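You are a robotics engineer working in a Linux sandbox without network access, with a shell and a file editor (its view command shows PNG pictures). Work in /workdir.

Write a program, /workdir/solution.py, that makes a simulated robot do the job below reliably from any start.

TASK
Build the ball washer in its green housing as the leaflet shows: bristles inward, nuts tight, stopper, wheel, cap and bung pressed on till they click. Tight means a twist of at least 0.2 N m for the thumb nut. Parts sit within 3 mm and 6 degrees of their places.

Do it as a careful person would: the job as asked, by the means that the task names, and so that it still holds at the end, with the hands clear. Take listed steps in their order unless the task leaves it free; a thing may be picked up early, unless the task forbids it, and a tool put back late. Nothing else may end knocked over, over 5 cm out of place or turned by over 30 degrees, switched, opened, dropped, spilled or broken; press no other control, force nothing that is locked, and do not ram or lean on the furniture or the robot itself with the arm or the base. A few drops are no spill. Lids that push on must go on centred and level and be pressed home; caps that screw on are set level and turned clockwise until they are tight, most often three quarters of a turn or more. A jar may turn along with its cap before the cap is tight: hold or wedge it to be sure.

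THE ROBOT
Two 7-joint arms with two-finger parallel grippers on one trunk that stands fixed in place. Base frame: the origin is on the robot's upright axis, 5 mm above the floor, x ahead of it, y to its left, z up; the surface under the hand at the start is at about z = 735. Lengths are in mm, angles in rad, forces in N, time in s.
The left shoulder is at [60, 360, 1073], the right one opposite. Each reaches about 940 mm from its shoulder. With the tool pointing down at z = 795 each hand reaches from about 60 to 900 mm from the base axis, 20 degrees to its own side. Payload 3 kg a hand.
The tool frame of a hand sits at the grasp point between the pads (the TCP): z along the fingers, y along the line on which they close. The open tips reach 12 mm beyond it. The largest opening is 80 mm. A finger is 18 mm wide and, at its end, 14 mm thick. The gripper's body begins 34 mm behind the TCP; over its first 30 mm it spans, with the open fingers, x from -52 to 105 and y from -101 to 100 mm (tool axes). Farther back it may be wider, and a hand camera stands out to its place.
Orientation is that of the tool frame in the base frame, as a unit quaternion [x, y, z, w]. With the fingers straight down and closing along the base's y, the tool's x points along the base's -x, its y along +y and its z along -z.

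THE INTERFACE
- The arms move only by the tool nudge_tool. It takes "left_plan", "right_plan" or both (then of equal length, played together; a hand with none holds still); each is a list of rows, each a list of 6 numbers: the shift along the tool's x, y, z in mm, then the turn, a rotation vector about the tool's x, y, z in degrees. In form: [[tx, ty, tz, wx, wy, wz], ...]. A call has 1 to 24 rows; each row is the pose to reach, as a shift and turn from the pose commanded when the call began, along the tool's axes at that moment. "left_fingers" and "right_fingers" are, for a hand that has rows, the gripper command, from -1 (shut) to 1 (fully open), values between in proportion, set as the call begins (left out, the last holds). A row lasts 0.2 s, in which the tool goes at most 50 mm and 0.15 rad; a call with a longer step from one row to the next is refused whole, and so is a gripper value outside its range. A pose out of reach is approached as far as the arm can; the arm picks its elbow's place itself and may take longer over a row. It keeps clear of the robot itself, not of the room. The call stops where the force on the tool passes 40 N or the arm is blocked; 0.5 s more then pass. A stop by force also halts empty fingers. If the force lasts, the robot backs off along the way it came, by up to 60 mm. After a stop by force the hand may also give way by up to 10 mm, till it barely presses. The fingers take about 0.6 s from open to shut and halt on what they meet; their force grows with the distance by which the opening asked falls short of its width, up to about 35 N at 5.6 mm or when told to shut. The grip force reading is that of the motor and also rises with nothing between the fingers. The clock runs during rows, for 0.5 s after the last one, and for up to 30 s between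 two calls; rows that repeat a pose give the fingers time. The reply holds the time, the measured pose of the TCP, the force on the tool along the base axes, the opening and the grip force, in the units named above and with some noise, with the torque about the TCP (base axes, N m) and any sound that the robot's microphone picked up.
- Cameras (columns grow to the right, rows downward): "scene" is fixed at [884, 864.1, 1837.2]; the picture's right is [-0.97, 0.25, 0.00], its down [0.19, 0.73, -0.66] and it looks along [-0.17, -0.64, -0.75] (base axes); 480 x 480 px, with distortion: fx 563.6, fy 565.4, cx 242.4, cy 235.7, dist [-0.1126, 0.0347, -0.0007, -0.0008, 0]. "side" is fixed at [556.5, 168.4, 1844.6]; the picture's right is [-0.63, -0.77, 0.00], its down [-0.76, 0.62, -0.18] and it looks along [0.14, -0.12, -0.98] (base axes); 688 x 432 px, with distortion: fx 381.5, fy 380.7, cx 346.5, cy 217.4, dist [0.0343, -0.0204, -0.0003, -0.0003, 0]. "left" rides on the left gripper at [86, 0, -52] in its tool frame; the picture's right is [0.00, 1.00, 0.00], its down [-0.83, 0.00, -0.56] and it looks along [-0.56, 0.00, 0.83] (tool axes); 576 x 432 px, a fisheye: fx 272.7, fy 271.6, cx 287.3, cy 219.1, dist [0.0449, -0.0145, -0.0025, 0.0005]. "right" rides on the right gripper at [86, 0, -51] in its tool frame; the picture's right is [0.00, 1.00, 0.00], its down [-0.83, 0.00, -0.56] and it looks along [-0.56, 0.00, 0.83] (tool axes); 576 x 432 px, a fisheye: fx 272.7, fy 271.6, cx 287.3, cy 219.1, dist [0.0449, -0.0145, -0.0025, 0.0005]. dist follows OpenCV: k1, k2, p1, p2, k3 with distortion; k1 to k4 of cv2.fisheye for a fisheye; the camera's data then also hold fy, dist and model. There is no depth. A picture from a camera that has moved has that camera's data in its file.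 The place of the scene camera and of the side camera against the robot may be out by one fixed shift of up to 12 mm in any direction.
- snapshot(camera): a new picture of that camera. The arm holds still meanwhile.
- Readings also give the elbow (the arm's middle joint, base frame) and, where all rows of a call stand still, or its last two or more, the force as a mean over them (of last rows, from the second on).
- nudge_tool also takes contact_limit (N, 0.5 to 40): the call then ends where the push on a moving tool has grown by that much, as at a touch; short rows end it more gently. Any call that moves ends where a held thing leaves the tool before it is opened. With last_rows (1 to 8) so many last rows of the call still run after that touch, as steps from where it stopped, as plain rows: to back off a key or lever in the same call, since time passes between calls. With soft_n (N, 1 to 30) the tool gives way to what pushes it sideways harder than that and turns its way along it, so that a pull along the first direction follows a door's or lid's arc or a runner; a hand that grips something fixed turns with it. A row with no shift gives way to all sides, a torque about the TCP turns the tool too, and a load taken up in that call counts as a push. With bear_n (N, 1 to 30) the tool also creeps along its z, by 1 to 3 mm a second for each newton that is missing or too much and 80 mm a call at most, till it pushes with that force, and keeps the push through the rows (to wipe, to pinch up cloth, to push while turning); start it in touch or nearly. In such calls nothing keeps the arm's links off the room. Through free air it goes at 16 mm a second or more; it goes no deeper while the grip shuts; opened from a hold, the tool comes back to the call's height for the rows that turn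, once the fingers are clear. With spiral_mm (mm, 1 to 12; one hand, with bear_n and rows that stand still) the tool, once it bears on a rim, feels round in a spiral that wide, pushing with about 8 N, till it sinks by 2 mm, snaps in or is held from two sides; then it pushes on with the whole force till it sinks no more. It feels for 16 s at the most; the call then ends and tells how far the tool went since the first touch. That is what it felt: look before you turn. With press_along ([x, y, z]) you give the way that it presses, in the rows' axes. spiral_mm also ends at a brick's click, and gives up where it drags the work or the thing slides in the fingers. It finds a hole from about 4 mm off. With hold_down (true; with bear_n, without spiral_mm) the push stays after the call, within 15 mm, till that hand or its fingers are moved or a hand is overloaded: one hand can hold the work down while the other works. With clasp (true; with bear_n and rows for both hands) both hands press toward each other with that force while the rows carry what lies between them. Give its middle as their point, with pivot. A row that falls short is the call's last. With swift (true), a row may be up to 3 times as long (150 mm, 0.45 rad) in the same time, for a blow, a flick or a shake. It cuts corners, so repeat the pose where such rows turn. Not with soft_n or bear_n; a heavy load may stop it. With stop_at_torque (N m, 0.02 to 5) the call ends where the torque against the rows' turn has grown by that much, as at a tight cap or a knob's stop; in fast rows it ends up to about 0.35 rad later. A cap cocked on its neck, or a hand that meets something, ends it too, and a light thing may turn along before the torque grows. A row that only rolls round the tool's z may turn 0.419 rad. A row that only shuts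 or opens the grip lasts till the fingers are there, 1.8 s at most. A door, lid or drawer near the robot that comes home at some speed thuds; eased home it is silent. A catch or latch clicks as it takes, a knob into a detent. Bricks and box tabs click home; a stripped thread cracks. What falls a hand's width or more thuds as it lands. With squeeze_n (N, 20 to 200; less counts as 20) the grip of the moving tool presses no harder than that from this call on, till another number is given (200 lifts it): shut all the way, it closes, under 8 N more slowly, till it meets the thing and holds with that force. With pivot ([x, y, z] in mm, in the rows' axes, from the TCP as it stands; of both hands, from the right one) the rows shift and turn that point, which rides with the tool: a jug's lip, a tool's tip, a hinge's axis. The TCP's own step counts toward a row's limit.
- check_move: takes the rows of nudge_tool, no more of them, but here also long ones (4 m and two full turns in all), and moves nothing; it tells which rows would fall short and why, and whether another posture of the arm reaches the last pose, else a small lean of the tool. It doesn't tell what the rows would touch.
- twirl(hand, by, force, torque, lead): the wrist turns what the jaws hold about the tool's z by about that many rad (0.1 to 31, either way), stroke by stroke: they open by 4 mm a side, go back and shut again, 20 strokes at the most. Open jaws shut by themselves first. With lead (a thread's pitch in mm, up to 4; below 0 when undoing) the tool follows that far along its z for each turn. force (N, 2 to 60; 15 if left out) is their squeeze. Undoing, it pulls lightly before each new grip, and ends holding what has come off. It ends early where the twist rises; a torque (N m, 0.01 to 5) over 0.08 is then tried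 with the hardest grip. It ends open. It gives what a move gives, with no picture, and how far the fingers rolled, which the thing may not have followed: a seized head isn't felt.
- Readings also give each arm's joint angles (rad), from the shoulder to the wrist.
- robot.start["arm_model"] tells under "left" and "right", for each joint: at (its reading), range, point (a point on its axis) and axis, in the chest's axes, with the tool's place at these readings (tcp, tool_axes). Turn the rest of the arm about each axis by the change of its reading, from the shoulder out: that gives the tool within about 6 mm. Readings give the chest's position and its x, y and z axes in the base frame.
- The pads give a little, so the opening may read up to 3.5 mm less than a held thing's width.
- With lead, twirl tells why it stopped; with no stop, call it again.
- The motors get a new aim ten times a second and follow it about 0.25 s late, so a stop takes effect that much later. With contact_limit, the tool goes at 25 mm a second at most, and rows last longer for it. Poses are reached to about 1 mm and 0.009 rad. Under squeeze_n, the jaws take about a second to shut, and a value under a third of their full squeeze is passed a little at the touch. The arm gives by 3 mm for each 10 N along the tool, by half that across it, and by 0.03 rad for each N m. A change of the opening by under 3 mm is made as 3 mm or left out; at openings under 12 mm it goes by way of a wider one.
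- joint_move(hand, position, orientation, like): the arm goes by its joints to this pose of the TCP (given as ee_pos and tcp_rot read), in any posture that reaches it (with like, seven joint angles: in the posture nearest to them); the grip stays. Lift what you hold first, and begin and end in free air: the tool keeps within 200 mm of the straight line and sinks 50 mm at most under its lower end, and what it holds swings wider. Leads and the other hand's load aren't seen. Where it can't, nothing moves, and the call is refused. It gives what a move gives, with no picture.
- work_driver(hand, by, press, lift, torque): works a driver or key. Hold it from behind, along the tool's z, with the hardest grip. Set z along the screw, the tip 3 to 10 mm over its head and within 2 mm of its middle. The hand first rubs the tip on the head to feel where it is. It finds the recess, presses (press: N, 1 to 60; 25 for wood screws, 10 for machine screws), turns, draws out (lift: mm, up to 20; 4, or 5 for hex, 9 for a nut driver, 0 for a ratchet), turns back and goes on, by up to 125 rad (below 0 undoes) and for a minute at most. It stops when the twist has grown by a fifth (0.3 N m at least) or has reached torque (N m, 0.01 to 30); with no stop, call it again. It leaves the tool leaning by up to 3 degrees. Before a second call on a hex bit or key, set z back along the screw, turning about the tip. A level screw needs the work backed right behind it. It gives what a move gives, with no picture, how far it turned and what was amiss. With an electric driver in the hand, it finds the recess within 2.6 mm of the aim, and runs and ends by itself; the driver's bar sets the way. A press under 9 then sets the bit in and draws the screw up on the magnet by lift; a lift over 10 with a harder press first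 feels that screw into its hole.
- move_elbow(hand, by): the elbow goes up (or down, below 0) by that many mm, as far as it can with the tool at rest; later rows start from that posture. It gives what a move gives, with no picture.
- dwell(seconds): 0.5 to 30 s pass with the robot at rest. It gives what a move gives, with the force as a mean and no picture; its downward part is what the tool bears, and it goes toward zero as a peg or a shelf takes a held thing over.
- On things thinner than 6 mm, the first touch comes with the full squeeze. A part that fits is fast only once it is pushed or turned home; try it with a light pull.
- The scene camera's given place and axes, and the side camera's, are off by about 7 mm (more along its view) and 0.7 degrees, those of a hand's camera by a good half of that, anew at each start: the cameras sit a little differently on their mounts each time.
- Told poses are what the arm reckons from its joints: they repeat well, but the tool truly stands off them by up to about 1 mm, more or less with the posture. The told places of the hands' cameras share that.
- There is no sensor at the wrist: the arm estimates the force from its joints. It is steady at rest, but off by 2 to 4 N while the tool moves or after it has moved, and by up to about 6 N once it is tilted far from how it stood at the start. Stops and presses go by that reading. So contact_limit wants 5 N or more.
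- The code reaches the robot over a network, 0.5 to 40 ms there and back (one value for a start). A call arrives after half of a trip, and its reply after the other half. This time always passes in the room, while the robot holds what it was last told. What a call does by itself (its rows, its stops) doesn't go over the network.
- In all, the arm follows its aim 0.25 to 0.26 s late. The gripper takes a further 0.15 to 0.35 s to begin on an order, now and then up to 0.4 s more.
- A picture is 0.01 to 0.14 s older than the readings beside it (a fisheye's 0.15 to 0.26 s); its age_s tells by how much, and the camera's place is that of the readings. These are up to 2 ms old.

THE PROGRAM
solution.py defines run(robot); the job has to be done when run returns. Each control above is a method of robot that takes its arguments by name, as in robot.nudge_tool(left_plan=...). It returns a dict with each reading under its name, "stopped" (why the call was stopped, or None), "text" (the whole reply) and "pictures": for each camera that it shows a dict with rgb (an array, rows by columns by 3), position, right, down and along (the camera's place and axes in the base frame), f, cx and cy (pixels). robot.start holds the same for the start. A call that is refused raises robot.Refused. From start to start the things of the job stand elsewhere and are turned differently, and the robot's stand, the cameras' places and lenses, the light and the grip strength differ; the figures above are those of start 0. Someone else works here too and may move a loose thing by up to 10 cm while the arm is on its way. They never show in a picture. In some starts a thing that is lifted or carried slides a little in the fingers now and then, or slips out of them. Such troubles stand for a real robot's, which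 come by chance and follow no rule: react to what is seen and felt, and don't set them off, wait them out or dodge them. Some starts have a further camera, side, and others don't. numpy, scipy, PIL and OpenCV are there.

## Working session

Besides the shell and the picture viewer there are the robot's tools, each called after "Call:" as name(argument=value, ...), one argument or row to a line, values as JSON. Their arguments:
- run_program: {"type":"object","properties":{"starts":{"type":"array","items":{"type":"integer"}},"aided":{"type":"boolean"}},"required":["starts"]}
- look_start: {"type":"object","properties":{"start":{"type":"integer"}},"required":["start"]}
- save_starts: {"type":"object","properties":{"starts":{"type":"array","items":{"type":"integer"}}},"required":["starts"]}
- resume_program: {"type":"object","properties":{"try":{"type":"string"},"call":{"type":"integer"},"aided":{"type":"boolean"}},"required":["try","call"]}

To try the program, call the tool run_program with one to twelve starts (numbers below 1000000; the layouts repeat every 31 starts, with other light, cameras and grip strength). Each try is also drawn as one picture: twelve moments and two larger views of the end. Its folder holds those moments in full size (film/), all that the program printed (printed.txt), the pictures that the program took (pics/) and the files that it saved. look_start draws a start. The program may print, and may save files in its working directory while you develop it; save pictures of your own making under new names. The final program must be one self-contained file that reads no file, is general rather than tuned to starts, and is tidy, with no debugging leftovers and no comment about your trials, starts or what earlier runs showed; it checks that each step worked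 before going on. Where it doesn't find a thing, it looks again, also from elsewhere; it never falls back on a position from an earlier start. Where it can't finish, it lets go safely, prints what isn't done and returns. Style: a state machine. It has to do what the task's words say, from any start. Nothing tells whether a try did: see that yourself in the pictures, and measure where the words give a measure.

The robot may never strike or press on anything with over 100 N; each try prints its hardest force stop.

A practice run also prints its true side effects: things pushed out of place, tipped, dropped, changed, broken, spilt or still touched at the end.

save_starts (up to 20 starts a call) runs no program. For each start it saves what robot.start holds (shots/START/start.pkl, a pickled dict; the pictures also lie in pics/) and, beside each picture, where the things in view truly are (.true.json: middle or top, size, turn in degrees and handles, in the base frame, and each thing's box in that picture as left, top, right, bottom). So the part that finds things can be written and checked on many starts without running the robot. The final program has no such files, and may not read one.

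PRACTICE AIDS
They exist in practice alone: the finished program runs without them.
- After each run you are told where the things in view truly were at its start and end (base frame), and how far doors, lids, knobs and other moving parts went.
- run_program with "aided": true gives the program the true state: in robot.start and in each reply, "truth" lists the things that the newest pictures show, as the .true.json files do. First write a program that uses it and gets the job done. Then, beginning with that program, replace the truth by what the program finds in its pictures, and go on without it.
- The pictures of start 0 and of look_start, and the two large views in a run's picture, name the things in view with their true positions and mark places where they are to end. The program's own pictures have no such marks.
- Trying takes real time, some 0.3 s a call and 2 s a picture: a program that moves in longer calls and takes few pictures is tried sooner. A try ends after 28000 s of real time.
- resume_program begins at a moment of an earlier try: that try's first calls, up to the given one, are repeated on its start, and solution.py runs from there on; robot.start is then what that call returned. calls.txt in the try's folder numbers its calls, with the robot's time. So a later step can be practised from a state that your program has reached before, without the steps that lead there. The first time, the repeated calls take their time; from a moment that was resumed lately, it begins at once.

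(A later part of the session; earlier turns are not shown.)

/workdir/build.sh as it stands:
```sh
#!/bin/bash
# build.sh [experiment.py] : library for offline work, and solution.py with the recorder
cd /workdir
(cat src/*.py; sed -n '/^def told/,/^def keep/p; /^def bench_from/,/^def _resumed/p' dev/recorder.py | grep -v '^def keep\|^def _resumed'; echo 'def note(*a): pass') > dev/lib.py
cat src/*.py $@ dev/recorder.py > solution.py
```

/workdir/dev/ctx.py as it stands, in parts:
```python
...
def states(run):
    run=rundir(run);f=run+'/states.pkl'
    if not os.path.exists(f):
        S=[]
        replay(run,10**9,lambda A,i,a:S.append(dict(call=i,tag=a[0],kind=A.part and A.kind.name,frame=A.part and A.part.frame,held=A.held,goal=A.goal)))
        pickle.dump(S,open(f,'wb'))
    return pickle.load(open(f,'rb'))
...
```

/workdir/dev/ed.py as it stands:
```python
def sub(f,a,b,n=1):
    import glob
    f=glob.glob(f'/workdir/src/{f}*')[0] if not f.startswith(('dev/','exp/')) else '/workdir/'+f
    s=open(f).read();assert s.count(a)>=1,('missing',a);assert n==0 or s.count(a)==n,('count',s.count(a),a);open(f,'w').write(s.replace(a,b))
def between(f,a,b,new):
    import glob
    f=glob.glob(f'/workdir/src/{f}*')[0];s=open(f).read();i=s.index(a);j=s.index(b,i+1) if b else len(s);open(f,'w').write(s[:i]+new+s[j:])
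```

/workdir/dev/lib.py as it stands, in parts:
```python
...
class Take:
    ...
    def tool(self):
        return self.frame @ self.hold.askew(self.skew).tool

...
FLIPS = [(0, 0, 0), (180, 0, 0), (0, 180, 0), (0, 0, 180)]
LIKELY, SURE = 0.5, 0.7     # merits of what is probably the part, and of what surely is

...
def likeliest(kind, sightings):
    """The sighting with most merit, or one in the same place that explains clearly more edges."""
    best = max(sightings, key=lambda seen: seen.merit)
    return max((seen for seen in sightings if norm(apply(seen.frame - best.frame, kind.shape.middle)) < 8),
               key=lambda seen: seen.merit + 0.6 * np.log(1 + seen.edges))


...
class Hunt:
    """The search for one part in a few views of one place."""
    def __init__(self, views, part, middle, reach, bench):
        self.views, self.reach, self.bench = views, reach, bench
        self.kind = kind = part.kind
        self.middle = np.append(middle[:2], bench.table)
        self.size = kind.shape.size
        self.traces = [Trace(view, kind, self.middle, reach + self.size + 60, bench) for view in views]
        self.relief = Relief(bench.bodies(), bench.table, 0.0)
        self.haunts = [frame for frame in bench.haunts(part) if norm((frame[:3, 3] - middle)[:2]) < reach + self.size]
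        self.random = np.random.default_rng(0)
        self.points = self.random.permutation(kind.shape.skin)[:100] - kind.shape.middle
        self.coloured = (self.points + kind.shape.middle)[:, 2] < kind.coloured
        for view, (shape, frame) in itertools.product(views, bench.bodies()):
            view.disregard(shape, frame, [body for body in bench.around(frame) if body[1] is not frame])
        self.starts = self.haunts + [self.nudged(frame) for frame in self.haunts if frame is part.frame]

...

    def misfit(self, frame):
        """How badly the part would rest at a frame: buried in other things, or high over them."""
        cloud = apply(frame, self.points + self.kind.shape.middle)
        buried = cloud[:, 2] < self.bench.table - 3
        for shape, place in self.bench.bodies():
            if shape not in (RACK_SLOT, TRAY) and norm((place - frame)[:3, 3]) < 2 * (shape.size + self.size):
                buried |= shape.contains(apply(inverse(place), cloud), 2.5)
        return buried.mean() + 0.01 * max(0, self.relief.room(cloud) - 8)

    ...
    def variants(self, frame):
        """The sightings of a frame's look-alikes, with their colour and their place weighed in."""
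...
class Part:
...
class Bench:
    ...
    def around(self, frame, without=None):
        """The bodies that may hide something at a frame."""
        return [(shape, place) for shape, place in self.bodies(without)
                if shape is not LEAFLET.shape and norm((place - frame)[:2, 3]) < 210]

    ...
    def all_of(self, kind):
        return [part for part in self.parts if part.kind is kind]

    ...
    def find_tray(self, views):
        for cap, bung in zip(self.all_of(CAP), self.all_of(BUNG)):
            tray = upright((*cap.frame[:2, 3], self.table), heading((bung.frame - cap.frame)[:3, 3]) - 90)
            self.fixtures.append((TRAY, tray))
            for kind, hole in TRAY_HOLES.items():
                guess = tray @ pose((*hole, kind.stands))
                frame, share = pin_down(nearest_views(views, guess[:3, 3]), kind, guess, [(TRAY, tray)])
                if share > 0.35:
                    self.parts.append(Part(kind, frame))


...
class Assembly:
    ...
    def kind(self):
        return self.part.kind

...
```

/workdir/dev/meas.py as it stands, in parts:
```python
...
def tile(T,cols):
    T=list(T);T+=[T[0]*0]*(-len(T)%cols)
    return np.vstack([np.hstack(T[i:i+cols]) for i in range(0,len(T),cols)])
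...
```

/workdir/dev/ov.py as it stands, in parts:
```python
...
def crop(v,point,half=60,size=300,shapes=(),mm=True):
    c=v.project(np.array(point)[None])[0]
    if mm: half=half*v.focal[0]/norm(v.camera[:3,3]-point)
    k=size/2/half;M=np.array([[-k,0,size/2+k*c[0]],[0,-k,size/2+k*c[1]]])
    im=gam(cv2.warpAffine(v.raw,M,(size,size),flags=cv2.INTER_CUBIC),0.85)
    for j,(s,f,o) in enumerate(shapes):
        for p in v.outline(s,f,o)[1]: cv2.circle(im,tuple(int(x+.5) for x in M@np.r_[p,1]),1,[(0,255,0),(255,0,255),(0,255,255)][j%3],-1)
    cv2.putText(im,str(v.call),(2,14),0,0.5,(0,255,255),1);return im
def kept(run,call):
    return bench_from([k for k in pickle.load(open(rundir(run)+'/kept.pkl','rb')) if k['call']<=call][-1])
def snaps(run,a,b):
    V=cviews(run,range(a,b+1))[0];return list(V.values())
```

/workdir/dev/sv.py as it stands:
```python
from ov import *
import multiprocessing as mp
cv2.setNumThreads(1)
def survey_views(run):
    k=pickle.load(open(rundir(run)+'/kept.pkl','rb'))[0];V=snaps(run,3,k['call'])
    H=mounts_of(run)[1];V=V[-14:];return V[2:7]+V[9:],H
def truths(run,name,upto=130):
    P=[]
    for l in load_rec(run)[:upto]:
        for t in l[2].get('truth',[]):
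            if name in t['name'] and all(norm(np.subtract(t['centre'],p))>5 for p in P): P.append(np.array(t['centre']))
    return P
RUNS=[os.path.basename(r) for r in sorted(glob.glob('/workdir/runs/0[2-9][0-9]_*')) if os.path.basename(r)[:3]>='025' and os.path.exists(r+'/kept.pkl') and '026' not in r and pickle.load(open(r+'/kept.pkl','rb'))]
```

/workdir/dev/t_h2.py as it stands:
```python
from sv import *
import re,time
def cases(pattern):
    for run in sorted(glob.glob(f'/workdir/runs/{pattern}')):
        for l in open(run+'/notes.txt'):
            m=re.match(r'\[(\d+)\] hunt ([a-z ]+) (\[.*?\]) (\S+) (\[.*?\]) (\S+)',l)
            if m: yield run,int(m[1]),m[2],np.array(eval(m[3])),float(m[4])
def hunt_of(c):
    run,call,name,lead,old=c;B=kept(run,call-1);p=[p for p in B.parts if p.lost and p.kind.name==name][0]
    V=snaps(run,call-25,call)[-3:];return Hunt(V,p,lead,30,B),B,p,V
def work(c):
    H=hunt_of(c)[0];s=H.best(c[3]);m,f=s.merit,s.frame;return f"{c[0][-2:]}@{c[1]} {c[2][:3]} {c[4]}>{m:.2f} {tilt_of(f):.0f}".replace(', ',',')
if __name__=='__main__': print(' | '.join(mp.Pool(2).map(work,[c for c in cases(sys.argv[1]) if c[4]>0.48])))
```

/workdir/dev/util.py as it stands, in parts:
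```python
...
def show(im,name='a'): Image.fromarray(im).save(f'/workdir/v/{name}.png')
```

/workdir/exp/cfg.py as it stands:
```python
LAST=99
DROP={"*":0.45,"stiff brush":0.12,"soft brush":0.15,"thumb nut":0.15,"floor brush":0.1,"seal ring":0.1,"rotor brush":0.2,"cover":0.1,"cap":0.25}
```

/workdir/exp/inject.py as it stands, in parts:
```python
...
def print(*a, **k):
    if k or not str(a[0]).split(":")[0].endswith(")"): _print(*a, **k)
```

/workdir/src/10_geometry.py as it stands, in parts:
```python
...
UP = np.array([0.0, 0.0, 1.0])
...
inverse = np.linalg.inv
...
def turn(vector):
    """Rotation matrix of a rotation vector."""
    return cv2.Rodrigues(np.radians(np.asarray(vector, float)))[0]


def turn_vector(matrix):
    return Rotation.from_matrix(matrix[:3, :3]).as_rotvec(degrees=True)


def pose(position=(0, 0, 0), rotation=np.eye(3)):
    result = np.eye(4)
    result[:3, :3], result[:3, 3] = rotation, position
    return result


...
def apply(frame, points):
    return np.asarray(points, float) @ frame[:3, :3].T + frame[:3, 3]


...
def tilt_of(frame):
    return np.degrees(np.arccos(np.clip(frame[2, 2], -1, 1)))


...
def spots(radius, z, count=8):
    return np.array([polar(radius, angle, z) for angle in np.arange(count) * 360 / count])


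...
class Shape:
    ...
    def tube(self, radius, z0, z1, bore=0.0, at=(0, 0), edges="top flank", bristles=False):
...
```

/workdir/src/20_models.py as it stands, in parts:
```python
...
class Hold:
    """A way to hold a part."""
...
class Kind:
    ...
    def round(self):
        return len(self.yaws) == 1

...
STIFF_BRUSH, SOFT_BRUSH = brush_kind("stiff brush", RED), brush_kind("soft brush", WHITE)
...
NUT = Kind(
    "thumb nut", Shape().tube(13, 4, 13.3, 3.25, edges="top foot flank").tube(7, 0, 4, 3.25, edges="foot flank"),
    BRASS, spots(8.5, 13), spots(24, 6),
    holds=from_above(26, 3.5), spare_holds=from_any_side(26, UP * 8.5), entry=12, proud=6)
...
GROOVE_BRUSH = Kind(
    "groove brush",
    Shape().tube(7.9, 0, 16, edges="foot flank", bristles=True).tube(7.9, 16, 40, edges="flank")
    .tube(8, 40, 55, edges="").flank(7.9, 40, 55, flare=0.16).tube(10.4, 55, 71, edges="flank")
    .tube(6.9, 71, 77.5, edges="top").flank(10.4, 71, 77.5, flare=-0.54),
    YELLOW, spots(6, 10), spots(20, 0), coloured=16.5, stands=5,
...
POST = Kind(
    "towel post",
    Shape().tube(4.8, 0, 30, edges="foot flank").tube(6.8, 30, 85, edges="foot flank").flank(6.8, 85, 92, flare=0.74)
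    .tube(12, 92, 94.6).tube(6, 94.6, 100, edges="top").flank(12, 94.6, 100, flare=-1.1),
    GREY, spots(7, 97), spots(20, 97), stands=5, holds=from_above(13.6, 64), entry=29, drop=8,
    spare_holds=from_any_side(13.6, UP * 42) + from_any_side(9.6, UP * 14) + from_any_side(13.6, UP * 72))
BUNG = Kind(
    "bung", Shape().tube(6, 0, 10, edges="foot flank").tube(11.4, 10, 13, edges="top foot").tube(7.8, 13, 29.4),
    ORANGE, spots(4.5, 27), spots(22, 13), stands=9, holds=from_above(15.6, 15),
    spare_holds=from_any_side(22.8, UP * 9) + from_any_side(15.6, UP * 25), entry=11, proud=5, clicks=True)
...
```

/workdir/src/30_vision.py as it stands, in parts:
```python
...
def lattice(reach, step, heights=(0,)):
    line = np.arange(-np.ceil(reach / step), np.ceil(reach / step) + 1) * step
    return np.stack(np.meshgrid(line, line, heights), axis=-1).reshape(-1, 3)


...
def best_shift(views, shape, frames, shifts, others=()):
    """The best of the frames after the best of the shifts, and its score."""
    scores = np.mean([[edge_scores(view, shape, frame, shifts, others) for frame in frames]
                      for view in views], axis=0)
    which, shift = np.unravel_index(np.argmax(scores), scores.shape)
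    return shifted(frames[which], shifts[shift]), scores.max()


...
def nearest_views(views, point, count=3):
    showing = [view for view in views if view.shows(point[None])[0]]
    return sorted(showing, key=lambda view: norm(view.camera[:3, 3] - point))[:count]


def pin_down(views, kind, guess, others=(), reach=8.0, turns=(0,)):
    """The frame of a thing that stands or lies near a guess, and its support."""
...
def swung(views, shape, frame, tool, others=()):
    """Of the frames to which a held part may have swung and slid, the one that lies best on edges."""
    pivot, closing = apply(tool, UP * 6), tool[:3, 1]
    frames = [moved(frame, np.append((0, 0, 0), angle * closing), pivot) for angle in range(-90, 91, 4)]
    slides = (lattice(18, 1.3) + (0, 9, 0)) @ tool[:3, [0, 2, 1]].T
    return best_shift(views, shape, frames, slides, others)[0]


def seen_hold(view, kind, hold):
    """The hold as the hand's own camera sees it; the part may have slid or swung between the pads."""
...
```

View /workdir/v/a.png

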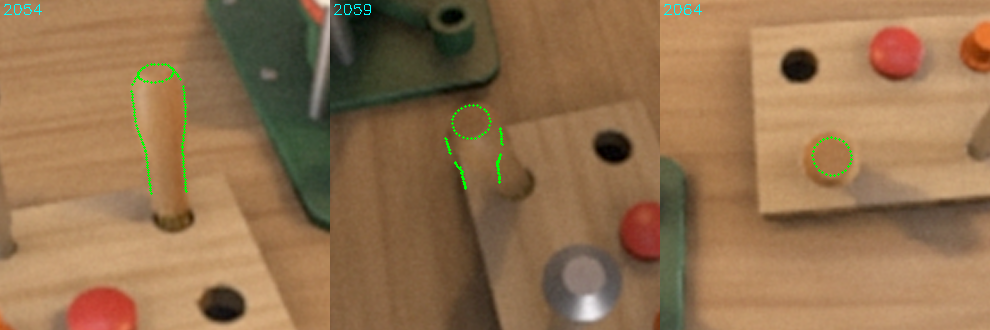

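```bash
cd /workdir/dev && python - <<'E'
from ed import *
between('55','        self.starts = self.haunts','    def misfit','''        self.starts = self.haunts + (self.nudged(part.frame) if part.taken_at is None else [])

    def nudged(self, frame):
        """Of the frames a little shifted or tilted from one, those that lie best on edges."""
        found = [best_shift(self.views, self.kind.shape, [frame @ pose(0, turn(lean))], lattice(20, 1.6),
                            self.bench.around(frame))
                 for lean in ((0, 0, 0), *spots(8, 0, 8), *spots(15, 0, 14))]
        return [frame for frame, _ in sorted(found, key=lambda entry: -entry[1])[:8]]

''')
sub('20','.tube(10.4, 55, 71, edges="flank")','.tube(10.4, 55, 71)')
sub('55','LIKELY, SURE = 0.5, 0.7 ','LIKELY, SURE = 0.45, 0.6')
E
cd .. && ./build.sh exp/cfg.py exp/inject.py && cd dev && cat > t_x.py <<'E'
from t_h2 import *
def work(a):
    run,call,name=a;B=kept(run,call+3);p=[p for p in B.parts if p.lost and name in p.kind.name][0];V=snaps(run,call+1,call+25)[:3]
    t=time.time();H=Hunt(V,p,p.frame[:3,3],220,B);s=likeliest(p.kind,[s for f in H.starts for s in H.variants(f)])
    return run,name,round(s.merit,2),apply(s.frame,p.kind.shape.middle).round().tolist(),round(tilt_of(s.frame)),round(time.time()-t)
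for r in mp.Pool(2).map(work,[('034_start115',2043,'groove'),('034_start116',1661,'groove')]): print(*r)
# main path supports with the new models
def main(run):
    out=[]
    for s in states(run):
        if s['kind'] in('groove brush','towel post') and s['tag'] in('seen','held'):
            k=GROOVE_BRUSH if 'groove' in s['kind'] else POST;v=snaps(run,s['call'],s['call'])
            if not v: continue
            B=kept(run,s['call']);p=B.all_of(k)[0]
            if s['tag']=='seen':
                if tilt_of(s['frame'])<3: out.append((k.name,'seen',pin_down(v,k,s['frame'],B.around(p.frame,p),2.5)[1]))
            else:
                seen_hold(v[0],k,Hold(inverse(s['held']),0,0,0));out.append((k.name,'held',seen_hold.last[0]))
                if len(seen_hold.last)>2: print(run,s['call'],np.round(seen_hold.last,2))
    V,H=survey_views(run);B=kept(run,110)
    for k in (GROOVE_BRUSH,POST):
        p=B.all_of(k)[0]
        if not p.lost: out.append((k.name,'survey',pin_down(nearest_views(V,p.frame[:3,3]),k,p.frame,[B.fixtures[-1]])[1]))
    return out
import collections;D=collections.defaultdict(list)
for o in mp.Pool(2).map(main,[r for r in RUNS if r[:3]>='032']):
    for a,b,c in o: D[a,b].append(c)
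for k,v in D.items(): print(k,len(v),np.sort(v)[:5].round(2),np.median(v).round(2))
E
python t_x.py
```

```text
034_start115 groove 0.48 [674.0, 122.0, 795.0] 17 14
034_start116 groove 0.5 [665.0, 112.0, 780.0] 1 14
033_start41 1657 [0.11 0.15 0.36]
033_start41 1661 [0.17 0.22 0.26]
034_start116 2683 [0.14 0.29 0.18]
034_start117 3309 [0.1  0.15 0.24]
034_start117 3313 [0.17 0.21 0.2 ]
034_start112 2887 [0.14 0.17 0.23]
034_start112 2891 [0.19 0.16 0.38]
('groove brush', 'seen') 22 [0.12 0.3  0.49 0.54 0.58] 0.66
('groove brush', 'held') 34 [0.41 0.49 0.51 0.52 0.52] 0.57
('towel post', 'seen') 19 [0.17 0.63 0.66 0.67 0.7 ] 0.73
('towel post', 'held') 57 [0.1  0.11 0.14 0.14 0.17] 0.64
('groove brush', 'survey') 26 [0.43 0.52 0.52 0.52 0.55] 0.59
('towel post', 'survey') 26 [0.6  0.64 0.64 0.65 0.65] 0.68
```

```bash
cd /workdir/dev && python - <<'E'
from ed import *
sub('60','''                if share > 0.35:
                    self.parts.append(Part(kind, frame))
''','''                self.parts.append(Part(kind, frame, lost=share < 0.35))
''')
E
cat > t_x.py <<'E'
from t_h2 import *
T=[]
for run,call,k in (('034_start111',1688,BUNG),('033_start61',328,STIFF_BRUSH),('033_start36',790,NUT),('034_start112',2887,POST),('034_start116',2683,POST),('034_start116',2607,POST)):
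    s=[s for s in states(run) if s['tag']=='held' and s['call']==call][0];v=snaps(run,call,call)[0]
    h=seen_hold(v,k,Hold(inverse(s['held']),0,0,0));print(np.round(seen_hold.last,2))
    e=v.tool@s['held'];f=swung([v],k.shape,e,v.tool);print(turn_vector(inverse(e)@f).round())
    T.append(crop(v,apply(v.tool,UP*10),45,220,[(k.shape,f,()),(k.shape,e,())]))
show(tile(T,6))
E
python t_x.py
```

```text
[0.11 0.25 0.49]
[  0. -46.  -0.]
[0.33 0.41]
[ -0. -38.  -0.]
[0.21 0.25 0.53]
[  0. -10.   0.]
[0.14 0.17 0.23]
[ -0. -90.  -1.]
[0.14 0.29 0.18]
[ -0. -54.  -0.]
[0.49 0.45]
[-0. -6. -0.]
```

```bash
cd /workdir && ls && cat build.sh && wc -l src/*.py && ls exp dev
```

```text
build.sh
dev
exp
notes.sh
pics
resume.sh
runs
shots
solution.py
src
start0
v
#!/bin/bash
# build.sh [experiment.py] : library for offline work, and solution.py with the recorder
cd /workdir
(cat src/*.py; sed -n '/^def told/,/^def keep/p; /^def bench_from/,/^def _resumed/p' dev/recorder.py | grep -v '^def keep\|^def _resumed'; echo 'def note(*a): pass') > dev/lib.py
cat src/*.py $@ dev/recorder.py > solution.py
    15 src/00_head.py
   209 src/10_geometry.py
   330 src/20_models.py
   367 src/30_vision.py
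   206 src/40_arm.py
   205 src/50_plan.py
   202 src/55_fallen.py
   143 src/60_bench.py
   531 src/70_machine.py
  2208 total
dev:
base0.py
cal005.pkl
cal_all.pkl
cal_all2.pkl
calls.py
ctx.py
dd.py
drops.py
eases.py
ed.py
fk.py
geo.py
hunt.pkl
hv.py
inserts.py
lib.py
logview.py
m_all.py
m_all2.py
m_col.py
m_h2.py
m_housing.py
m_parts.py
m_side.py
meas.py
mont.py
names.py
ov.py
parts_all.pkl
pushes.py
pv.py
rec.py
recorder.py
show_start.py
sift005.pkl
sift_cal.py
slides.py
slips.py
src_v1
stands.py
stats.py
story.py
sv.py
t1.py
t2.py
t_draw.py
t_find.py
t_h2.py
t_held.py
t_hunt.py
t_lab.py
t_lab2.py
t_leaf.py
t_leaf2.py
t_nut.py
t_plan.py
t_route.py
t_x.py
trk.py
util.py
why.py
worlds.pkl

exp:
cfg.py
e1.py
e2.py
e3.py
e4.py
e5.py
e6.py
e7.py
inject.py
last.py
resume.py
survey.py
touch.py
```

```bash
cd /workdir && cat src/00_head.py src/10_geometry.py src/20_models.py
```

```text
"""Builds the ball washer of the leaflet with a two-armed robot.

Lengths are in mm and angles in degrees, unless a name says otherwise.  A pose is a 4 x 4 matrix.
A part's frame has its origin in the middle of its foot and z up its axis.
"""
import itertools
from collections import Counter
from dataclasses import dataclass, replace
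from enum import Enum, auto
from functools import cached_property

import cv2
import numpy as np
from scipy.spatial.transform import Rotation


# ----------------------------------------------------------------------------------------------
# Geometry
# ----------------------------------------------------------------------------------------------

UP = np.array([0.0, 0.0, 1.0])
norm = np.linalg.norm
inverse = np.linalg.inv


def dot(first, second):
    return (first * second).sum(axis=-1)


def unit(vectors):
    return vectors / (norm(vectors, axis=-1, keepdims=True) + 1e-12)


def turn(vector):
    """Rotation matrix of a rotation vector."""
    return cv2.Rodrigues(np.radians(np.asarray(vector, float)))[0]


def turn_vector(matrix):
    return Rotation.from_matrix(matrix[:3, :3]).as_rotvec(degrees=True)


def pose(position=(0, 0, 0), rotation=np.eye(3)):
    result = np.eye(4)
    result[:3, :3], result[:3, 3] = rotation, position
    return result


def upright(position, yaw=0.0):
    return pose(position, turn(UP * yaw))


def apply(frame, points):
    return np.asarray(points, float) @ frame[:3, :3].T + frame[:3, 3]


def shifted(frame, shift):
    return pose(frame[:3, 3] + shift, frame[:3, :3])


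def raised(frame, height):
    return shifted(frame, UP * height)


def moved(frame, step, pivot):
    """The frame shifted by step[:3] and turned by step[3:] about the pivot."""
    rotation = turn(step[3:6])
    return pose(pivot + step[:3] - rotation @ pivot, rotation) @ frame


def heading(vector):
    return np.degrees(np.arctan2(vector[1], vector[0]))


def polar(radius, angle, z=0.0):
    return np.array([radius * np.cos(np.radians(angle)), radius * np.sin(np.radians(angle)), z])


def wrap(angle):
    return (angle + 180.0) % 360.0 - 180.0


def swing(start, end):
    """Shortest rotation vector that takes one unit vector to another."""
    axis = np.cross(start, np.add(end, (1e-7, 2e-7, 3e-7)))
    return unit(axis) * np.degrees(np.arctan2(norm(axis), np.dot(start, end)))


def tilt_of(frame):
    return np.degrees(np.arccos(np.clip(frame[2, 2], -1, 1)))


def yaw_of(frame):
    return heading(frame[:3, 0])


def rectangle(x0, x1, y0, y1):
    return np.array([[x0, y0], [x1, y0], [x1, y1], [x0, y1]], float)


def spots(radius, z, count=8):
    return np.array([polar(radius, angle, z) for angle in np.arange(count) * 360 / count])


def spaced(start, end, spacing):
    return np.linspace(start, end, int(norm(np.subtract(end, start)) / spacing) + 2)


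class Shape:
    """A rigid body of upright tubes and prisms, with the edges that a camera sees of it."""

    def __init__(self, spacing=1.5):
        self.spacing = spacing
        self.tubes, self.prisms, self.plans = [], [], []
        self.edges = np.zeros((0, 7))       # point, tangent, and a radius where it is a flank
        self.skin = np.zeros((0, 3))        # points on its walls
        self.bristly = np.zeros(0, bool)    # which of them lie on bristles

    def _add(self, points, tangents, radius=0.0):
        points, tangents = np.broadcast_arrays(points, tangents)
        radii = np.broadcast_to(radius, len(points))
        self.edges = np.vstack([self.edges, np.column_stack([points, tangents, radii])])
        return self

    def _wall(self, girdle, z0, z1, bristles):
        points = [(x, y, z) for x, y in girdle for z in spaced(z0, z1, 3 * self.spacing)]
        self.skin = np.vstack([self.skin, points])
        self.bristly = np.append(self.bristly, [bristles] * len(points))

    def _shares(self, length, least):
        count = max(least, int(length / self.spacing + 0.37))
        return (np.arange(count) + 0.5) / count

    def circle(self, radius, z, at=(0, 0), arc=(0, 360)):
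        span = arc[1] - arc[0]
        angles = arc[0] + span * self._shares(radius * np.radians(span), int(span / 22))
        return self._add([polar(radius, a, z) + (at[0], at[1], 0) for a in angles],
                         [polar(1, a + 90) for a in angles])

    def line(self, start, end):
        way = np.subtract(end, start)
        return self._add(start + self._shares(norm(way), 2)[:, None] * way, way / norm(way))

    def flank(self, radius, z0, z1, at=(0, 0), flare=0.0):
        """The two outlines of a cylinder or cone, which depend on where it is seen from."""
        rises = (z1 - z0) * self._shares((z1 - z0) * np.hypot(1, flare), 1)
        return self._add([(at[0], at[1], z0 + rise) for rise in rises], (flare, 0, 1), radius + flare * rises)

    def tube(self, radius, z0, z1, bore=0.0, at=(0, 0), edges="top flank", bristles=False):
        self.tubes.append((at[0], at[1], radius, bore, z0, z1))
        self._wall(spots(radius, 0, 2 * int(radius / self.spacing) + 2)[:, :2] + at[:2], z0, z1, bristles)
        for end, z in (("top", z1), ("foot", z0)):
            if end in edges:
                self.circle(radius, z, at)
                if bore:
                    self.circle(bore, z, at)
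        if "flank" in edges:
            self.flank(radius, z0, z1, at)
        return self

    def prism(self, corners, z0, z1, edges="", bristles=False):
        """A convex prism; its corners run anticlockwise."""
        corners = np.asarray(corners, float)
        following = np.roll(corners, -1, axis=0)
        normals = (following - corners)[:, ::-1] * (1, -1)
        normals /= norm(normals, axis=1, keepdims=True)
        walls = np.column_stack([normals, 0 * normals[:, 0], (normals * corners).sum(axis=1)])
        self.prisms.append(np.vstack([walls, [0, 0, 1, z1], [0, 0, -1, -z0]]))
        self.plans.append((corners, z1))
        for a, b in zip(corners, following):
            self._wall(spaced(a, b, 3 * self.spacing)[1:], z0, z1, bristles)
            if "top" in edges:
                self.line((*a, z1), (*b, z1))
            if "foot" in edges:
                self.line((*a, z0), (*b, z0))
            if "flank" in edges:
                self.line((*a, z0), (*a, z1))
        return self

    @cached_property
    def middle(self):
        return (self.skin.min(axis=0) + self.skin.max(axis=0)) / 2

    @cached_property
    def size(self):
        return norm(self.skin - self.middle, axis=1).max()

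    def outline(self, eye):
        """Points and tangents of all edges, for an eye given in the shape's frame."""
        fixed, flanks = self.edges[self.edges[:, 6] == 0], self.edges[self.edges[:, 6] > 0]
        centres, flare, radius = flanks[:, :3], flanks[:, 3:4], flanks[:, 6:]
        distance = norm((eye - centres)[:, :2], axis=1, keepdims=True) + 1e-9
        toward = (eye - centres) / distance
        cosine = radius / distance + flare * toward[:, 2:]
        sine = np.sqrt(np.maximum(1 - cosine ** 2, 0))
        outs = [toward * (1, 1, 0) * cosine + side * np.cross(UP, toward) * sine for side in (1, -1)]
        return (np.vstack([fixed[:, :3], *(centres + radius * unit(out) for out in outs)]),
                np.vstack([fixed[:, 3:6], *((UP + flare * out) * (sine > 0) for out in outs)]))

    def contains(self, points, depth):
        """Which of the points lie that deep within the shape."""
        return self.hides(points, points + 0.01, -depth)

    def hides(self, points, eye, grow=-0.25):
        """Which of the points lie behind the shape, itself grown by a margin."""
        ways = eye - points
        ways[np.abs(ways) < 1e-9] = 1e-9
        hidden = np.zeros(len(points), bool)
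        for x, y, radius, bore, z0, z1 in self.tubes:
            ends = (np.array([[z0 - grow], [z1 + grow]]) - points[:, 2]) / ways[:, 2]
            first, last = np.clip(np.sort(ends, axis=0), 0, 1)
            start, way = points[:, :2] - (x, y), ways[:, :2]
            nearest = np.clip(-(start * way).sum(axis=1) / (way * way).sum(axis=1), first, last)
            near, enter, leave = (norm(start + way * share[:, None], axis=1)
                                  for share in (nearest, first, last))
            hidden |= ((last > first) & (near < radius + grow)
                       & (np.maximum(enter, leave) > (bore - grow if bore else -1)))
        for planes in self.prisms:
            speed = ways @ planes[:, :3].T + 1e-12
            cuts = (planes[:, 3] + grow - points @ planes[:, :3].T) / speed
            hidden |= (np.where(speed < 0, cuts, 0).max(axis=1)
                       < np.where(speed > 0, cuts, 1).min(axis=1))
        return hidden


# ----------------------------------------------------------------------------------------------
# The hand, the housing and the parts
# ----------------------------------------------------------------------------------------------

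CAMERA_AXES = turn((0, -34.2, 0)) @ turn((0, 0, 90))
IMAGE_CIRCLE = 1.06

# A finger's x runs outward from its pad, its y toward its tip and its z toward the camera.
FINGER = (Shape().prism(rectangle(0, 14.4, -5.5, 11.5), -8.8, 8.8)
          .prism([(8, -5), (18, -24), (26.5, -24), (15.8, -5)], -10, 10)
          .prism(rectangle(13, 26.5, -40, -23), -10.5, 10.5))
FINGER_MARKS = (Shape(1.0).line((9.39, -4, 8.4), (9.39, 9, 8.4))
                .line((14.38, -3, 8.4), (14.38, 9, 8.4))
                .line((2, 10.78, 8.4), (8, 10.78, 8.4))
                .line((7.93, -4.86, -7), (7.93, -4.86, 7))
                .line((1, -4.86, -8.04), (7, -4.86, -8.04))
                .line((16.5, -6, 8.45), (24.36, -20, 9.85))
                .line((9.11, -7, -9.37), (16.75, -20, -10.77)))
PALM = Shape().prism(rectangle(-24, 24, -101, 101), -100, -34)
PAD_MIDDLE, PAD_HALF, TIP = 3.2, 8.8, 12.0


def box_skin(xs, ys, zs, spacing):
    """Points on the faces of a box."""
    lines = [spaced(*ends, spacing) for ends in (xs, ys, zs)]
    points = np.stack(np.meshgrid(*lines), axis=-1).reshape(-1, 3)
    return points[((points == points.min(axis=0)) | (points == points.max(axis=0))).any(axis=1)]


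FINGER_SKIN = np.vstack([
    box_skin((0, 14.4), (-5, TIP), (-PAD_HALF, PAD_HALF), 3),
    [(15.5 + 1.1 * k, -5 - 1.9 * k, z) for k in range(11) for z in range(-10, 11, 4)]])
HAND_BOXES = np.array([[(-22, 22), (-101, 101), (-55, -34)], [(-31, 31), (-101, 101), (-100, -58)],
                       [(-52, -22), (-18, 18), (-80, -38)], [(60, 110), (-20, 20), (-85, -38)],
                       [(-50, 85), (-45, 45), (-160, -95)]])
HAND_SKIN = np.vstack([box_skin(*box, spacing) for box, spacing in zip(HAND_BOXES, (9, 12, 9, 9, 15))])


def attitude(facing, lean):
    """Tool axes with the camera's side toward a heading and the fingers leaning that way."""
    return turn(UP * facing) @ turn((0, -lean, 0)) @ turn((180, 0, 0))


def finger_frames(width):
    return [pose((0, side * width / 2, 0), np.array([[0, 0, 1], [side, 0, 0], [0, 1, 0]]))
            for side in (1, -1)]


def hand_bodies(tool, width):
    return [(PALM, tool)] + [(FINGER, tool @ frame) for frame in finger_frames(width)]


@dataclass(eq=False)
class Hold:
    """A way to hold a part."""
    tool: np.ndarray                # the tool's pose in the part's frame
    width: float
    opening: float
    cost: float

    @cached_property
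    def boxes(self):
        """The room of the hand, with the fingers anywhere from shut to open."""
        return np.vstack([HAND_BOXES + (-3, 3), [
            [(-half, half), sorted(side * (np.array([self.width, self.opening]) / 2 + beyond)), (-40, end)]
            for half, beyond, end in ((PAD_HALF, (0, 15), TIP), (10, (8, 21), -5), (10.5, (13, 27), -14))
            for side in (1, -1)]])

    @cached_property
    def skin(self):
        return apply(self.tool, np.vstack([box_skin(*box, np.ptp(box[0]) / 4) for box in self.boxes]))

    @cached_property
    def spun(self):
        return [replace(self, tool=upright(0, yaw) @ self.tool) for yaw in range(0, 360, 90)]

    def shifted(self, shift):
        return replace(self, tool=self.tool @ pose(shift))

    def askew(self, angle):
        """The hold turned about the fingers, which turn the part after them as they shut."""
        return replace(self, tool=self.tool @ upright(0, angle), opening=self.opening + 0.4 * abs(angle),
                       cost=self.cost + 0.3 * abs(angle))

    def differs(self, other):
        change = inverse(other.tool) @ self.tool
        return norm(change[:3, 3]) > 3 or norm(turn_vector(change)) > 5

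    def sweeps(self, points, margin):
        """Whether the hand, coming in along its fingers, passes within a margin of any of the points."""
        points = apply(inverse(self.tool), points)[:, None]
        return ((points < self.boxes[:, :, 1] + margin).all(axis=2)
                & (points > self.boxes[:, :, 0] - margin)[..., :2].all(axis=2)).any()


LEANS = (-15, -8, 0, 8, 15, 20, 25, 30, 35, 40, 44, 48)
FACINGS = np.arange(0, 360, 7.5)


def from_above(width, lowest, facings=(0,), margin=12.0, aside=0.0, leans=LEANS):
    """Holds with the fingertips above a height of the upright part."""
    holds = []
    for facing, lean in itertools.product(facings, leans):
        axes = attitude(facing, lean)
        pads = UP * (lowest + PAD_HALF * (abs(axes[2, 0]) + abs(axes[2, 2])))
        holds.append(Hold(pose(pads + axes @ (0, aside, -PAD_MIDDLE), axes), width, width + margin,
                          0.03 * abs(lean)))
    return holds


def from_any_side(width, middle, turns=((0, 0, 0),)):
    """Holds that pinch a point of the part along its y, or along that axis after one of the turns,
    with the middle of the pads or near their tips."""
    return [Hold(pose(middle, turn(first) @ attitude(0, lean)) @ pose(-UP * depth), width, width + 9, cost)
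            for first in turns for lean in range(-165, 181, 15)
            for depth, cost in ((PAD_MIDDLE, 2), (TIP - 4, 4))]


STUDS = [polar(98.9, angle) for angle in (0, 115, -115)]
POST_SOCKET, GROOVE_SOCKET, DRAIN = (91.85, -99.9), (-101.9, -91.8), (-101.8, 92.05)
FILL_HOLE = (-50.0, 0.0)


def housing_shape():
    """The housing's x points from its label to the lone stud."""
    shape = Shape(3.0).prism(rectangle(-124.5, 118.55, -121.4, 121.4), 0, 7.75)
    for z in (0, 7.75):
        for x in (-124.5, 118.55):
            shape.line((x, -106, z), (x, 106, z))
        for y in (-121.4, 121.4):
            shape.line((-106, y, z), (106, y, z))
    shape.tube(77.57, 8, 64.05, 73.67, edges="").circle(73.67, 65.3).circle(77.57, 64.05)
    shape.tube(87.95, 46.2, 50.2, 77.5, edges="").circle(87.95, 50.2)
    shape.tube(3.85, 8, 57, edges="flank")
    for stud in STUDS:
        shape.tube(6.8, 8, 80, at=stud).tube(2.8, 80, 98, at=stud, edges="flank").circle(2.4, 99, stud)
    return (shape.tube(10.26, 8, 38.65, 5.42, POST_SOCKET).tube(13.4, 8, 34.6, 8.5, GROOVE_SOCKET)
            .tube(11.3, 8, 28.6, 6.44, DRAIN))


HOUSING = housing_shape()
RIM = Shape(14.0).circle(73.67, 65.3).circle(77.57, 64.05)
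RACK_SLOT = Shape(10.0).prism(rectangle(-23.5, 21, -27.5, 27.5), 0, 18.3)
TRAY = Shape(10.0).prism(rectangle(-24, 76, -72, 72), 0, 18.3)     # about the cap


def cover_shape():
    shape = Shape(2.0).tube(17, 25.5, 42, 9.2).tube(87, 0, 21, 78.5, edges="foot")
    shape.circle(22, 25.5, FILL_HOLE)
    corners = []
    for stud, following in ((STUDS[0], 115), (STUDS[1], 245), (STUDS[2], 0)):
        angle = heading(stud)
        ear = [stud + polar(13, angle + aside, 25.5) for aside in (-41.6, 0, 41.6)]
        before, after = polar(87, angle - 41.6, 25.5), polar(87, angle + 41.6, 25.5)
        shape.line(before, ear[0]).line(ear[2], after).circle(3.8, 25.5, stud)
        shape.circle(13, 25.5, stud, (angle - 41.6, angle + 41.6))
        shape.circle(87, 25.5, arc=(angle + 41.6, following - 41.6))
        corners += [before, *ear, after, polar(87, (angle + following) / 2)]
    return shape.prism(np.array(corners)[:, :2], 21, 25.5)


def brush_shape():
    """A brush's bristles point along -x; its origin lies under the middle of its head."""
    shape = (Shape().prism(rectangle(-5.9, 5.9, -14.7, 14.7), 50.2, 63.6, edges="top foot flank")
             .prism(rectangle(0.9, 6, -14.75, 14.75), 3, 50, edges="flank")
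             .prism(rectangle(0.9, 6, -12, 12), 0, 3, edges="foot")
             .prism(rectangle(-8.2, 0.9, -10.8, 10.8), 4, 48, bristles=True))
    for x, side in itertools.product((0.9, 6), (1, -1)):
        shape.line((x, side * 12, 0), (x, side * 14.75, 3))
    return shape


def leaflet_shape():
    """The leaning card, as a flight of steps."""
    shape = Shape(50.0)
    for step in range(27):
        shape.prism(rectangle(5.4 * step, 160, -218, 218), 10 * step, 10 * step + 10)
    return shape


# Colours are bounds on the logarithms of brightness, red / green and green / blue, each taken
# against the wood of the table in the same picture.
GREEN = [((-9, -9, -0.32), (0, -0.38, 9))]
BLUE = [((-9, -9, -9), (9, -0.25, -0.55))]
RED = [((-9, 0.3, -9), (9, 9, 0.25))]
ORANGE = [((-9, 0.22, 0.2), (9, 9, 9))]
YELLOW = [((-9, -0.3, 0.25), (9, 0.27, 9)), ((-0.5, -0.36, 0.03), (9, -0.12, 9))]
BRASS = YELLOW + [((0.4, -9, -9), (9, 9, 9))]
WHITE = [((0.05, -0.45, -0.6), (9, -0.07, -0.1))]
GREY = [((-0.5, -0.45, -0.6), (9, -0.07, -0.13))]
BLACK = [((-9, -0.38, -0.6), (-0.22, 0.05, -0.02))]
WOOD = [((-2, -0.1, -0.15), (0.35, 0.2, 0.25))]


@dataclass(eq=False)
class Kind:
    """What a kind of thing looks like, and how it is taken and put in."""
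    name: str
    shape: Shape
    colour: list
    inside: np.ndarray              # points that show its colour
    outside: np.ndarray             # points beside it that don't
    yaws: range = range(1)          # turns to try; a round thing has just one
    coloured: float = np.inf        # the height up to which it has its colour
    stands: float = 0.0             # height of its foot over the table, where it is laid out
    holds: list = ()
    spare_holds: list = ()          # to pick it up after a fall, and to pass it from hand to hand
    entry: float = 0.0              # height over its seat at which it first meets its mate
    drop: float = 0.0               # how far it may slide down by itself, once it is guided
    proud: float = 0.0              # height over its seat at which it rests till pressed or screwed
    clicks: bool = False

    @property
    def round(self):
        return len(self.yaws) == 1

    @cached_property
    def usable_holds(self):
        return [*self.holds, *(hold for hold in self.spare_holds if not hold.sweeps(self.shape.skin, -1.2))]

    def alike(self, frame, other):
        """Whether two frames put it in the same place."""
        off, middle = inverse(other) @ frame, self.shape.middle
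        return norm(apply(off, middle) - middle) < 2.5 and (tilt_of(off) if self.round else norm(turn_vector(off))) < 4


def brush_kind(name, colour):
    inside = np.array([(x, y, 64) for x in (-2, 2) for y in (-11, -4, 4, 11)])
    outside = np.array([(x, y, 64) for x, y in ((0, -22), (0, 22), (-14, 0), (14, 0), (-40, 0), (40, 0))])
    return Kind(name, brush_shape(), colour, inside, outside, range(-60, 61, 6), stands=5, entry=47, drop=10,
                holds=from_above(12, 51, (90, 270), margin=8) + from_above(30, 51, (0, 180), margin=2.7),
                spare_holds=(from_any_side(30, (0, 0, 57), [(0, 0, 0), (0, 0, 180)])
                             + from_any_side(30, (1, 0, 26), [(0, 0, 0), (0, 0, 180)])
                             + from_any_side(21.6, (-7, 0, 20), [(0, 0, 0), (0, 0, 180)])
                             + from_any_side(14, (-1, 0, 16), [(0, 0, 90), (0, 0, -90)])
                             + from_any_side(64, (1, 0, 32), [(90, 0, 0), (-90, 0, 0)])))


SQUARE = np.array([apply(upright(0, yaw), (1, y, 0)) for yaw in range(0, 360, 90)
                   for y in (-0.85, -0.4, 0.4, 0.85)])
LEAFLET_FACE = pose((0, 0, 0), turn((0, 28.2, 0)))
LEAFLET = Kind(
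    "leaflet", leaflet_shape(), WHITE,
    apply(LEAFLET_FACE, [(0, y, z) for y in range(-200, 201, 50) for z in (6, 16)]),
    np.array([(-8, y, 0) for y in range(-200, 201, 50)] + [(5, -230, 0), (5, 230, 0)]), range(-66, 67, 3))
BODY = Kind("housing", HOUSING, GREEN, SQUARE * 113 + (-3, 0, 8), SQUARE * 133 + (-3, 0, 0), range(-78, 79, 3))
FLOOR_BRUSH = Kind(
    "floor brush", Shape().tube(52.8, 0, 4, edges="foot").tube(12.8, 11, 28, 4.2),
    BLUE, np.vstack([spots(8.5, 28), spots(52, 3, 4)]), spots(66, 0),
    holds=from_above(25.6, 15), entry=43, drop=16)
STIFF_BRUSH, SOFT_BRUSH = brush_kind("stiff brush", RED), brush_kind("soft brush", WHITE)
RING = Kind(
    "seal ring", Shape(3.0).tube(86.6, 0, 8.5, 78.5, edges="top foot"), RED, spots(82.5, 6, 16), spots(62, 0),
    holds=[hold for aside in (82.5, -82.5) for hold in from_above(8.1, 4, margin=8, aside=aside, leans=(-8, 0, 8))],
    entry=14, drop=12)
ROTOR = Kind(
    "rotor brush",
    Shape().tube(18, 0, 33.3, edges="top foot", bristles=True).tube(5, 33.3, 86, edges="flank").circle(3.4, 88),
    YELLOW, spots(12, 33), spots(40, 0), coloured=33.5,
    holds=from_above(10, 58), spare_holds=from_any_side(36, UP * 18), entry=15, drop=3)
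COVER = Kind(
    "cover", cover_shape(), WHITE, np.vstack([spots(79, 25.5, 12), np.array(STUDS) * 1.07 + UP * 25.5]),
    np.array([(-50, -12, 25.5), (-50, 12, 25.5), (0, 0, 42)] + [polar(97, a, 25.5) for a in (57, 180, -57)]),
    range(0, 360, 5), holds=from_above(34, 27.5, FACINGS), entry=19, drop=2)
NUT = Kind(
    "thumb nut", Shape().tube(13, 4, 13.3, 3.25, edges="top foot flank").tube(7, 0, 4, 3.25, edges="foot flank"),
    BRASS, spots(8.5, 13), spots(24, 6),
    holds=from_above(26, 3.5), spare_holds=from_any_side(26, UP * 8.5), entry=12, proud=6)
STOPPER = Kind(
    "stopper", Shape().tube(26, 6, 8.6, edges="top").tube(11, 8.6, 25).tube(21.5, 0, 6, edges="foot"),
    BLUE, spots(19, 8.6), spots(37, 4),
    holds=from_above(22, 12.5), spare_holds=from_any_side(52, UP * 6), entry=6, proud=2, clicks=True)
BUSH = Kind(
    "bearing bush",
    Shape().tube(13.7, 17.5, 27.5, 5.2, edges="top foot flank").tube(8.8, 0, 17.5, 5.2, edges="foot flank"),
    GREY, spots(9.5, 27.5), spots(22, 20), stands=5, holds=from_above(27.4, 18),
    spare_holds=from_any_side(17.6, UP * 6) + from_any_side(27.4, UP * 21), entry=46, drop=3)
WHEEL = Kind(
    "wheel",
    Shape().tube(29.5, 15, 29.5, 6.5, edges="top foot flank").tube(11.7, 0, 15, 5.5, edges="foot flank"),
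    BLACK, spots(22, 29.5), spots(42, 25),
    holds=from_above(58, 14), spare_holds=from_any_side(58, UP * 21), entry=18, proud=2, clicks=True)
GROOVE_BRUSH = Kind(
    "groove brush",
    Shape().tube(7.9, 0, 16, edges="foot flank", bristles=True).tube(7.9, 16, 40, edges="flank")
    .tube(8, 40, 55, edges="").flank(7.9, 40, 55, flare=0.16).tube(10.4, 55, 71)
    .tube(6.9, 71, 77.5, edges="top").flank(10.4, 71, 77.5, flare=-0.54),
    YELLOW, spots(6, 10), spots(20, 0), coloured=16.5, stands=5,
    holds=from_above(20.8, 55), entry=25, drop=8,
    spare_holds=from_any_side(15.8, UP * 30) + from_any_side(15.8, UP * 9) + from_any_side(20.8, UP * 65))
POST = Kind(
    "towel post",
    Shape().tube(4.8, 0, 30, edges="foot flank").tube(6.8, 30, 85, edges="foot flank").flank(6.8, 85, 92, flare=0.74)
    .tube(12, 92, 94.6).tube(6, 94.6, 100, edges="top").flank(12, 94.6, 100, flare=-1.1),
    GREY, spots(7, 97), spots(20, 97), stands=5, holds=from_above(13.6, 64), entry=29, drop=8,
    spare_holds=from_any_side(13.6, UP * 42) + from_any_side(9.6, UP * 14) + from_any_side(13.6, UP * 72))
BUNG = Kind(
    "bung", Shape().tube(6, 0, 10, edges="foot flank").tube(11.4, 10, 13, edges="top foot").tube(7.8, 13, 29.4),
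    ORANGE, spots(4.5, 27), spots(22, 13), stands=9, holds=from_above(15.6, 15),
    spare_holds=from_any_side(22.8, UP * 9) + from_any_side(15.6, UP * 25), entry=11, proud=5, clicks=True)
CAP = Kind(
    "cap",
    Shape().tube(5.5, 0, 6.7, edges="foot flank").tube(13, 6.7, 15.5, edges="top foot flank")
    .tube(9, 15.5, 18.5, edges=""),
    RED, spots(8.5, 16), spots(21, 11), stands=12,
    holds=from_above(26, 8), spare_holds=from_any_side(26, UP * 11), entry=8, proud=2, clicks=True)


# The leaflet's steps: what goes in, and where its frame comes to lie in that of the housing.
COVER_SEAT = 61.3
COVER_TOP = COVER_SEAT + 26.2
STEPS = {
    FLOOR_BRUSH: [upright((0, 0, 16))],
    STIFF_BRUSH: [upright(polar(63.6, angle, 16), angle) for angle in (30, 150, -90)],
    SOFT_BRUSH: [upright(polar(63.6, angle, 16), angle) for angle in (-30, 90, -150)],
    RING: [upright((0, 0, 51.7))],
    ROTOR: [upright((0, 0, 44))],
    COVER: [upright((0, 0, COVER_SEAT))],
    NUT: [upright(stud + UP * COVER_TOP) for stud in STUDS],
    STOPPER: [upright((*FILL_HOLE, COVER_TOP - 6))],
    BUSH: [upright((0, 0, 86.3))],
    WHEEL: [upright((0, 0, 115.3))],
    GROOVE_BRUSH: [upright((*GROOVE_SOCKET, 10))],
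    POST: [upright((*POST_SOCKET, 10))],
    CAP: [upright((0, 0, 138.5))],
    BUNG: [upright((*DRAIN, 19))],
}
GUIDED_BY_COVER = (STOPPER, BUSH, WHEEL, CAP)
```

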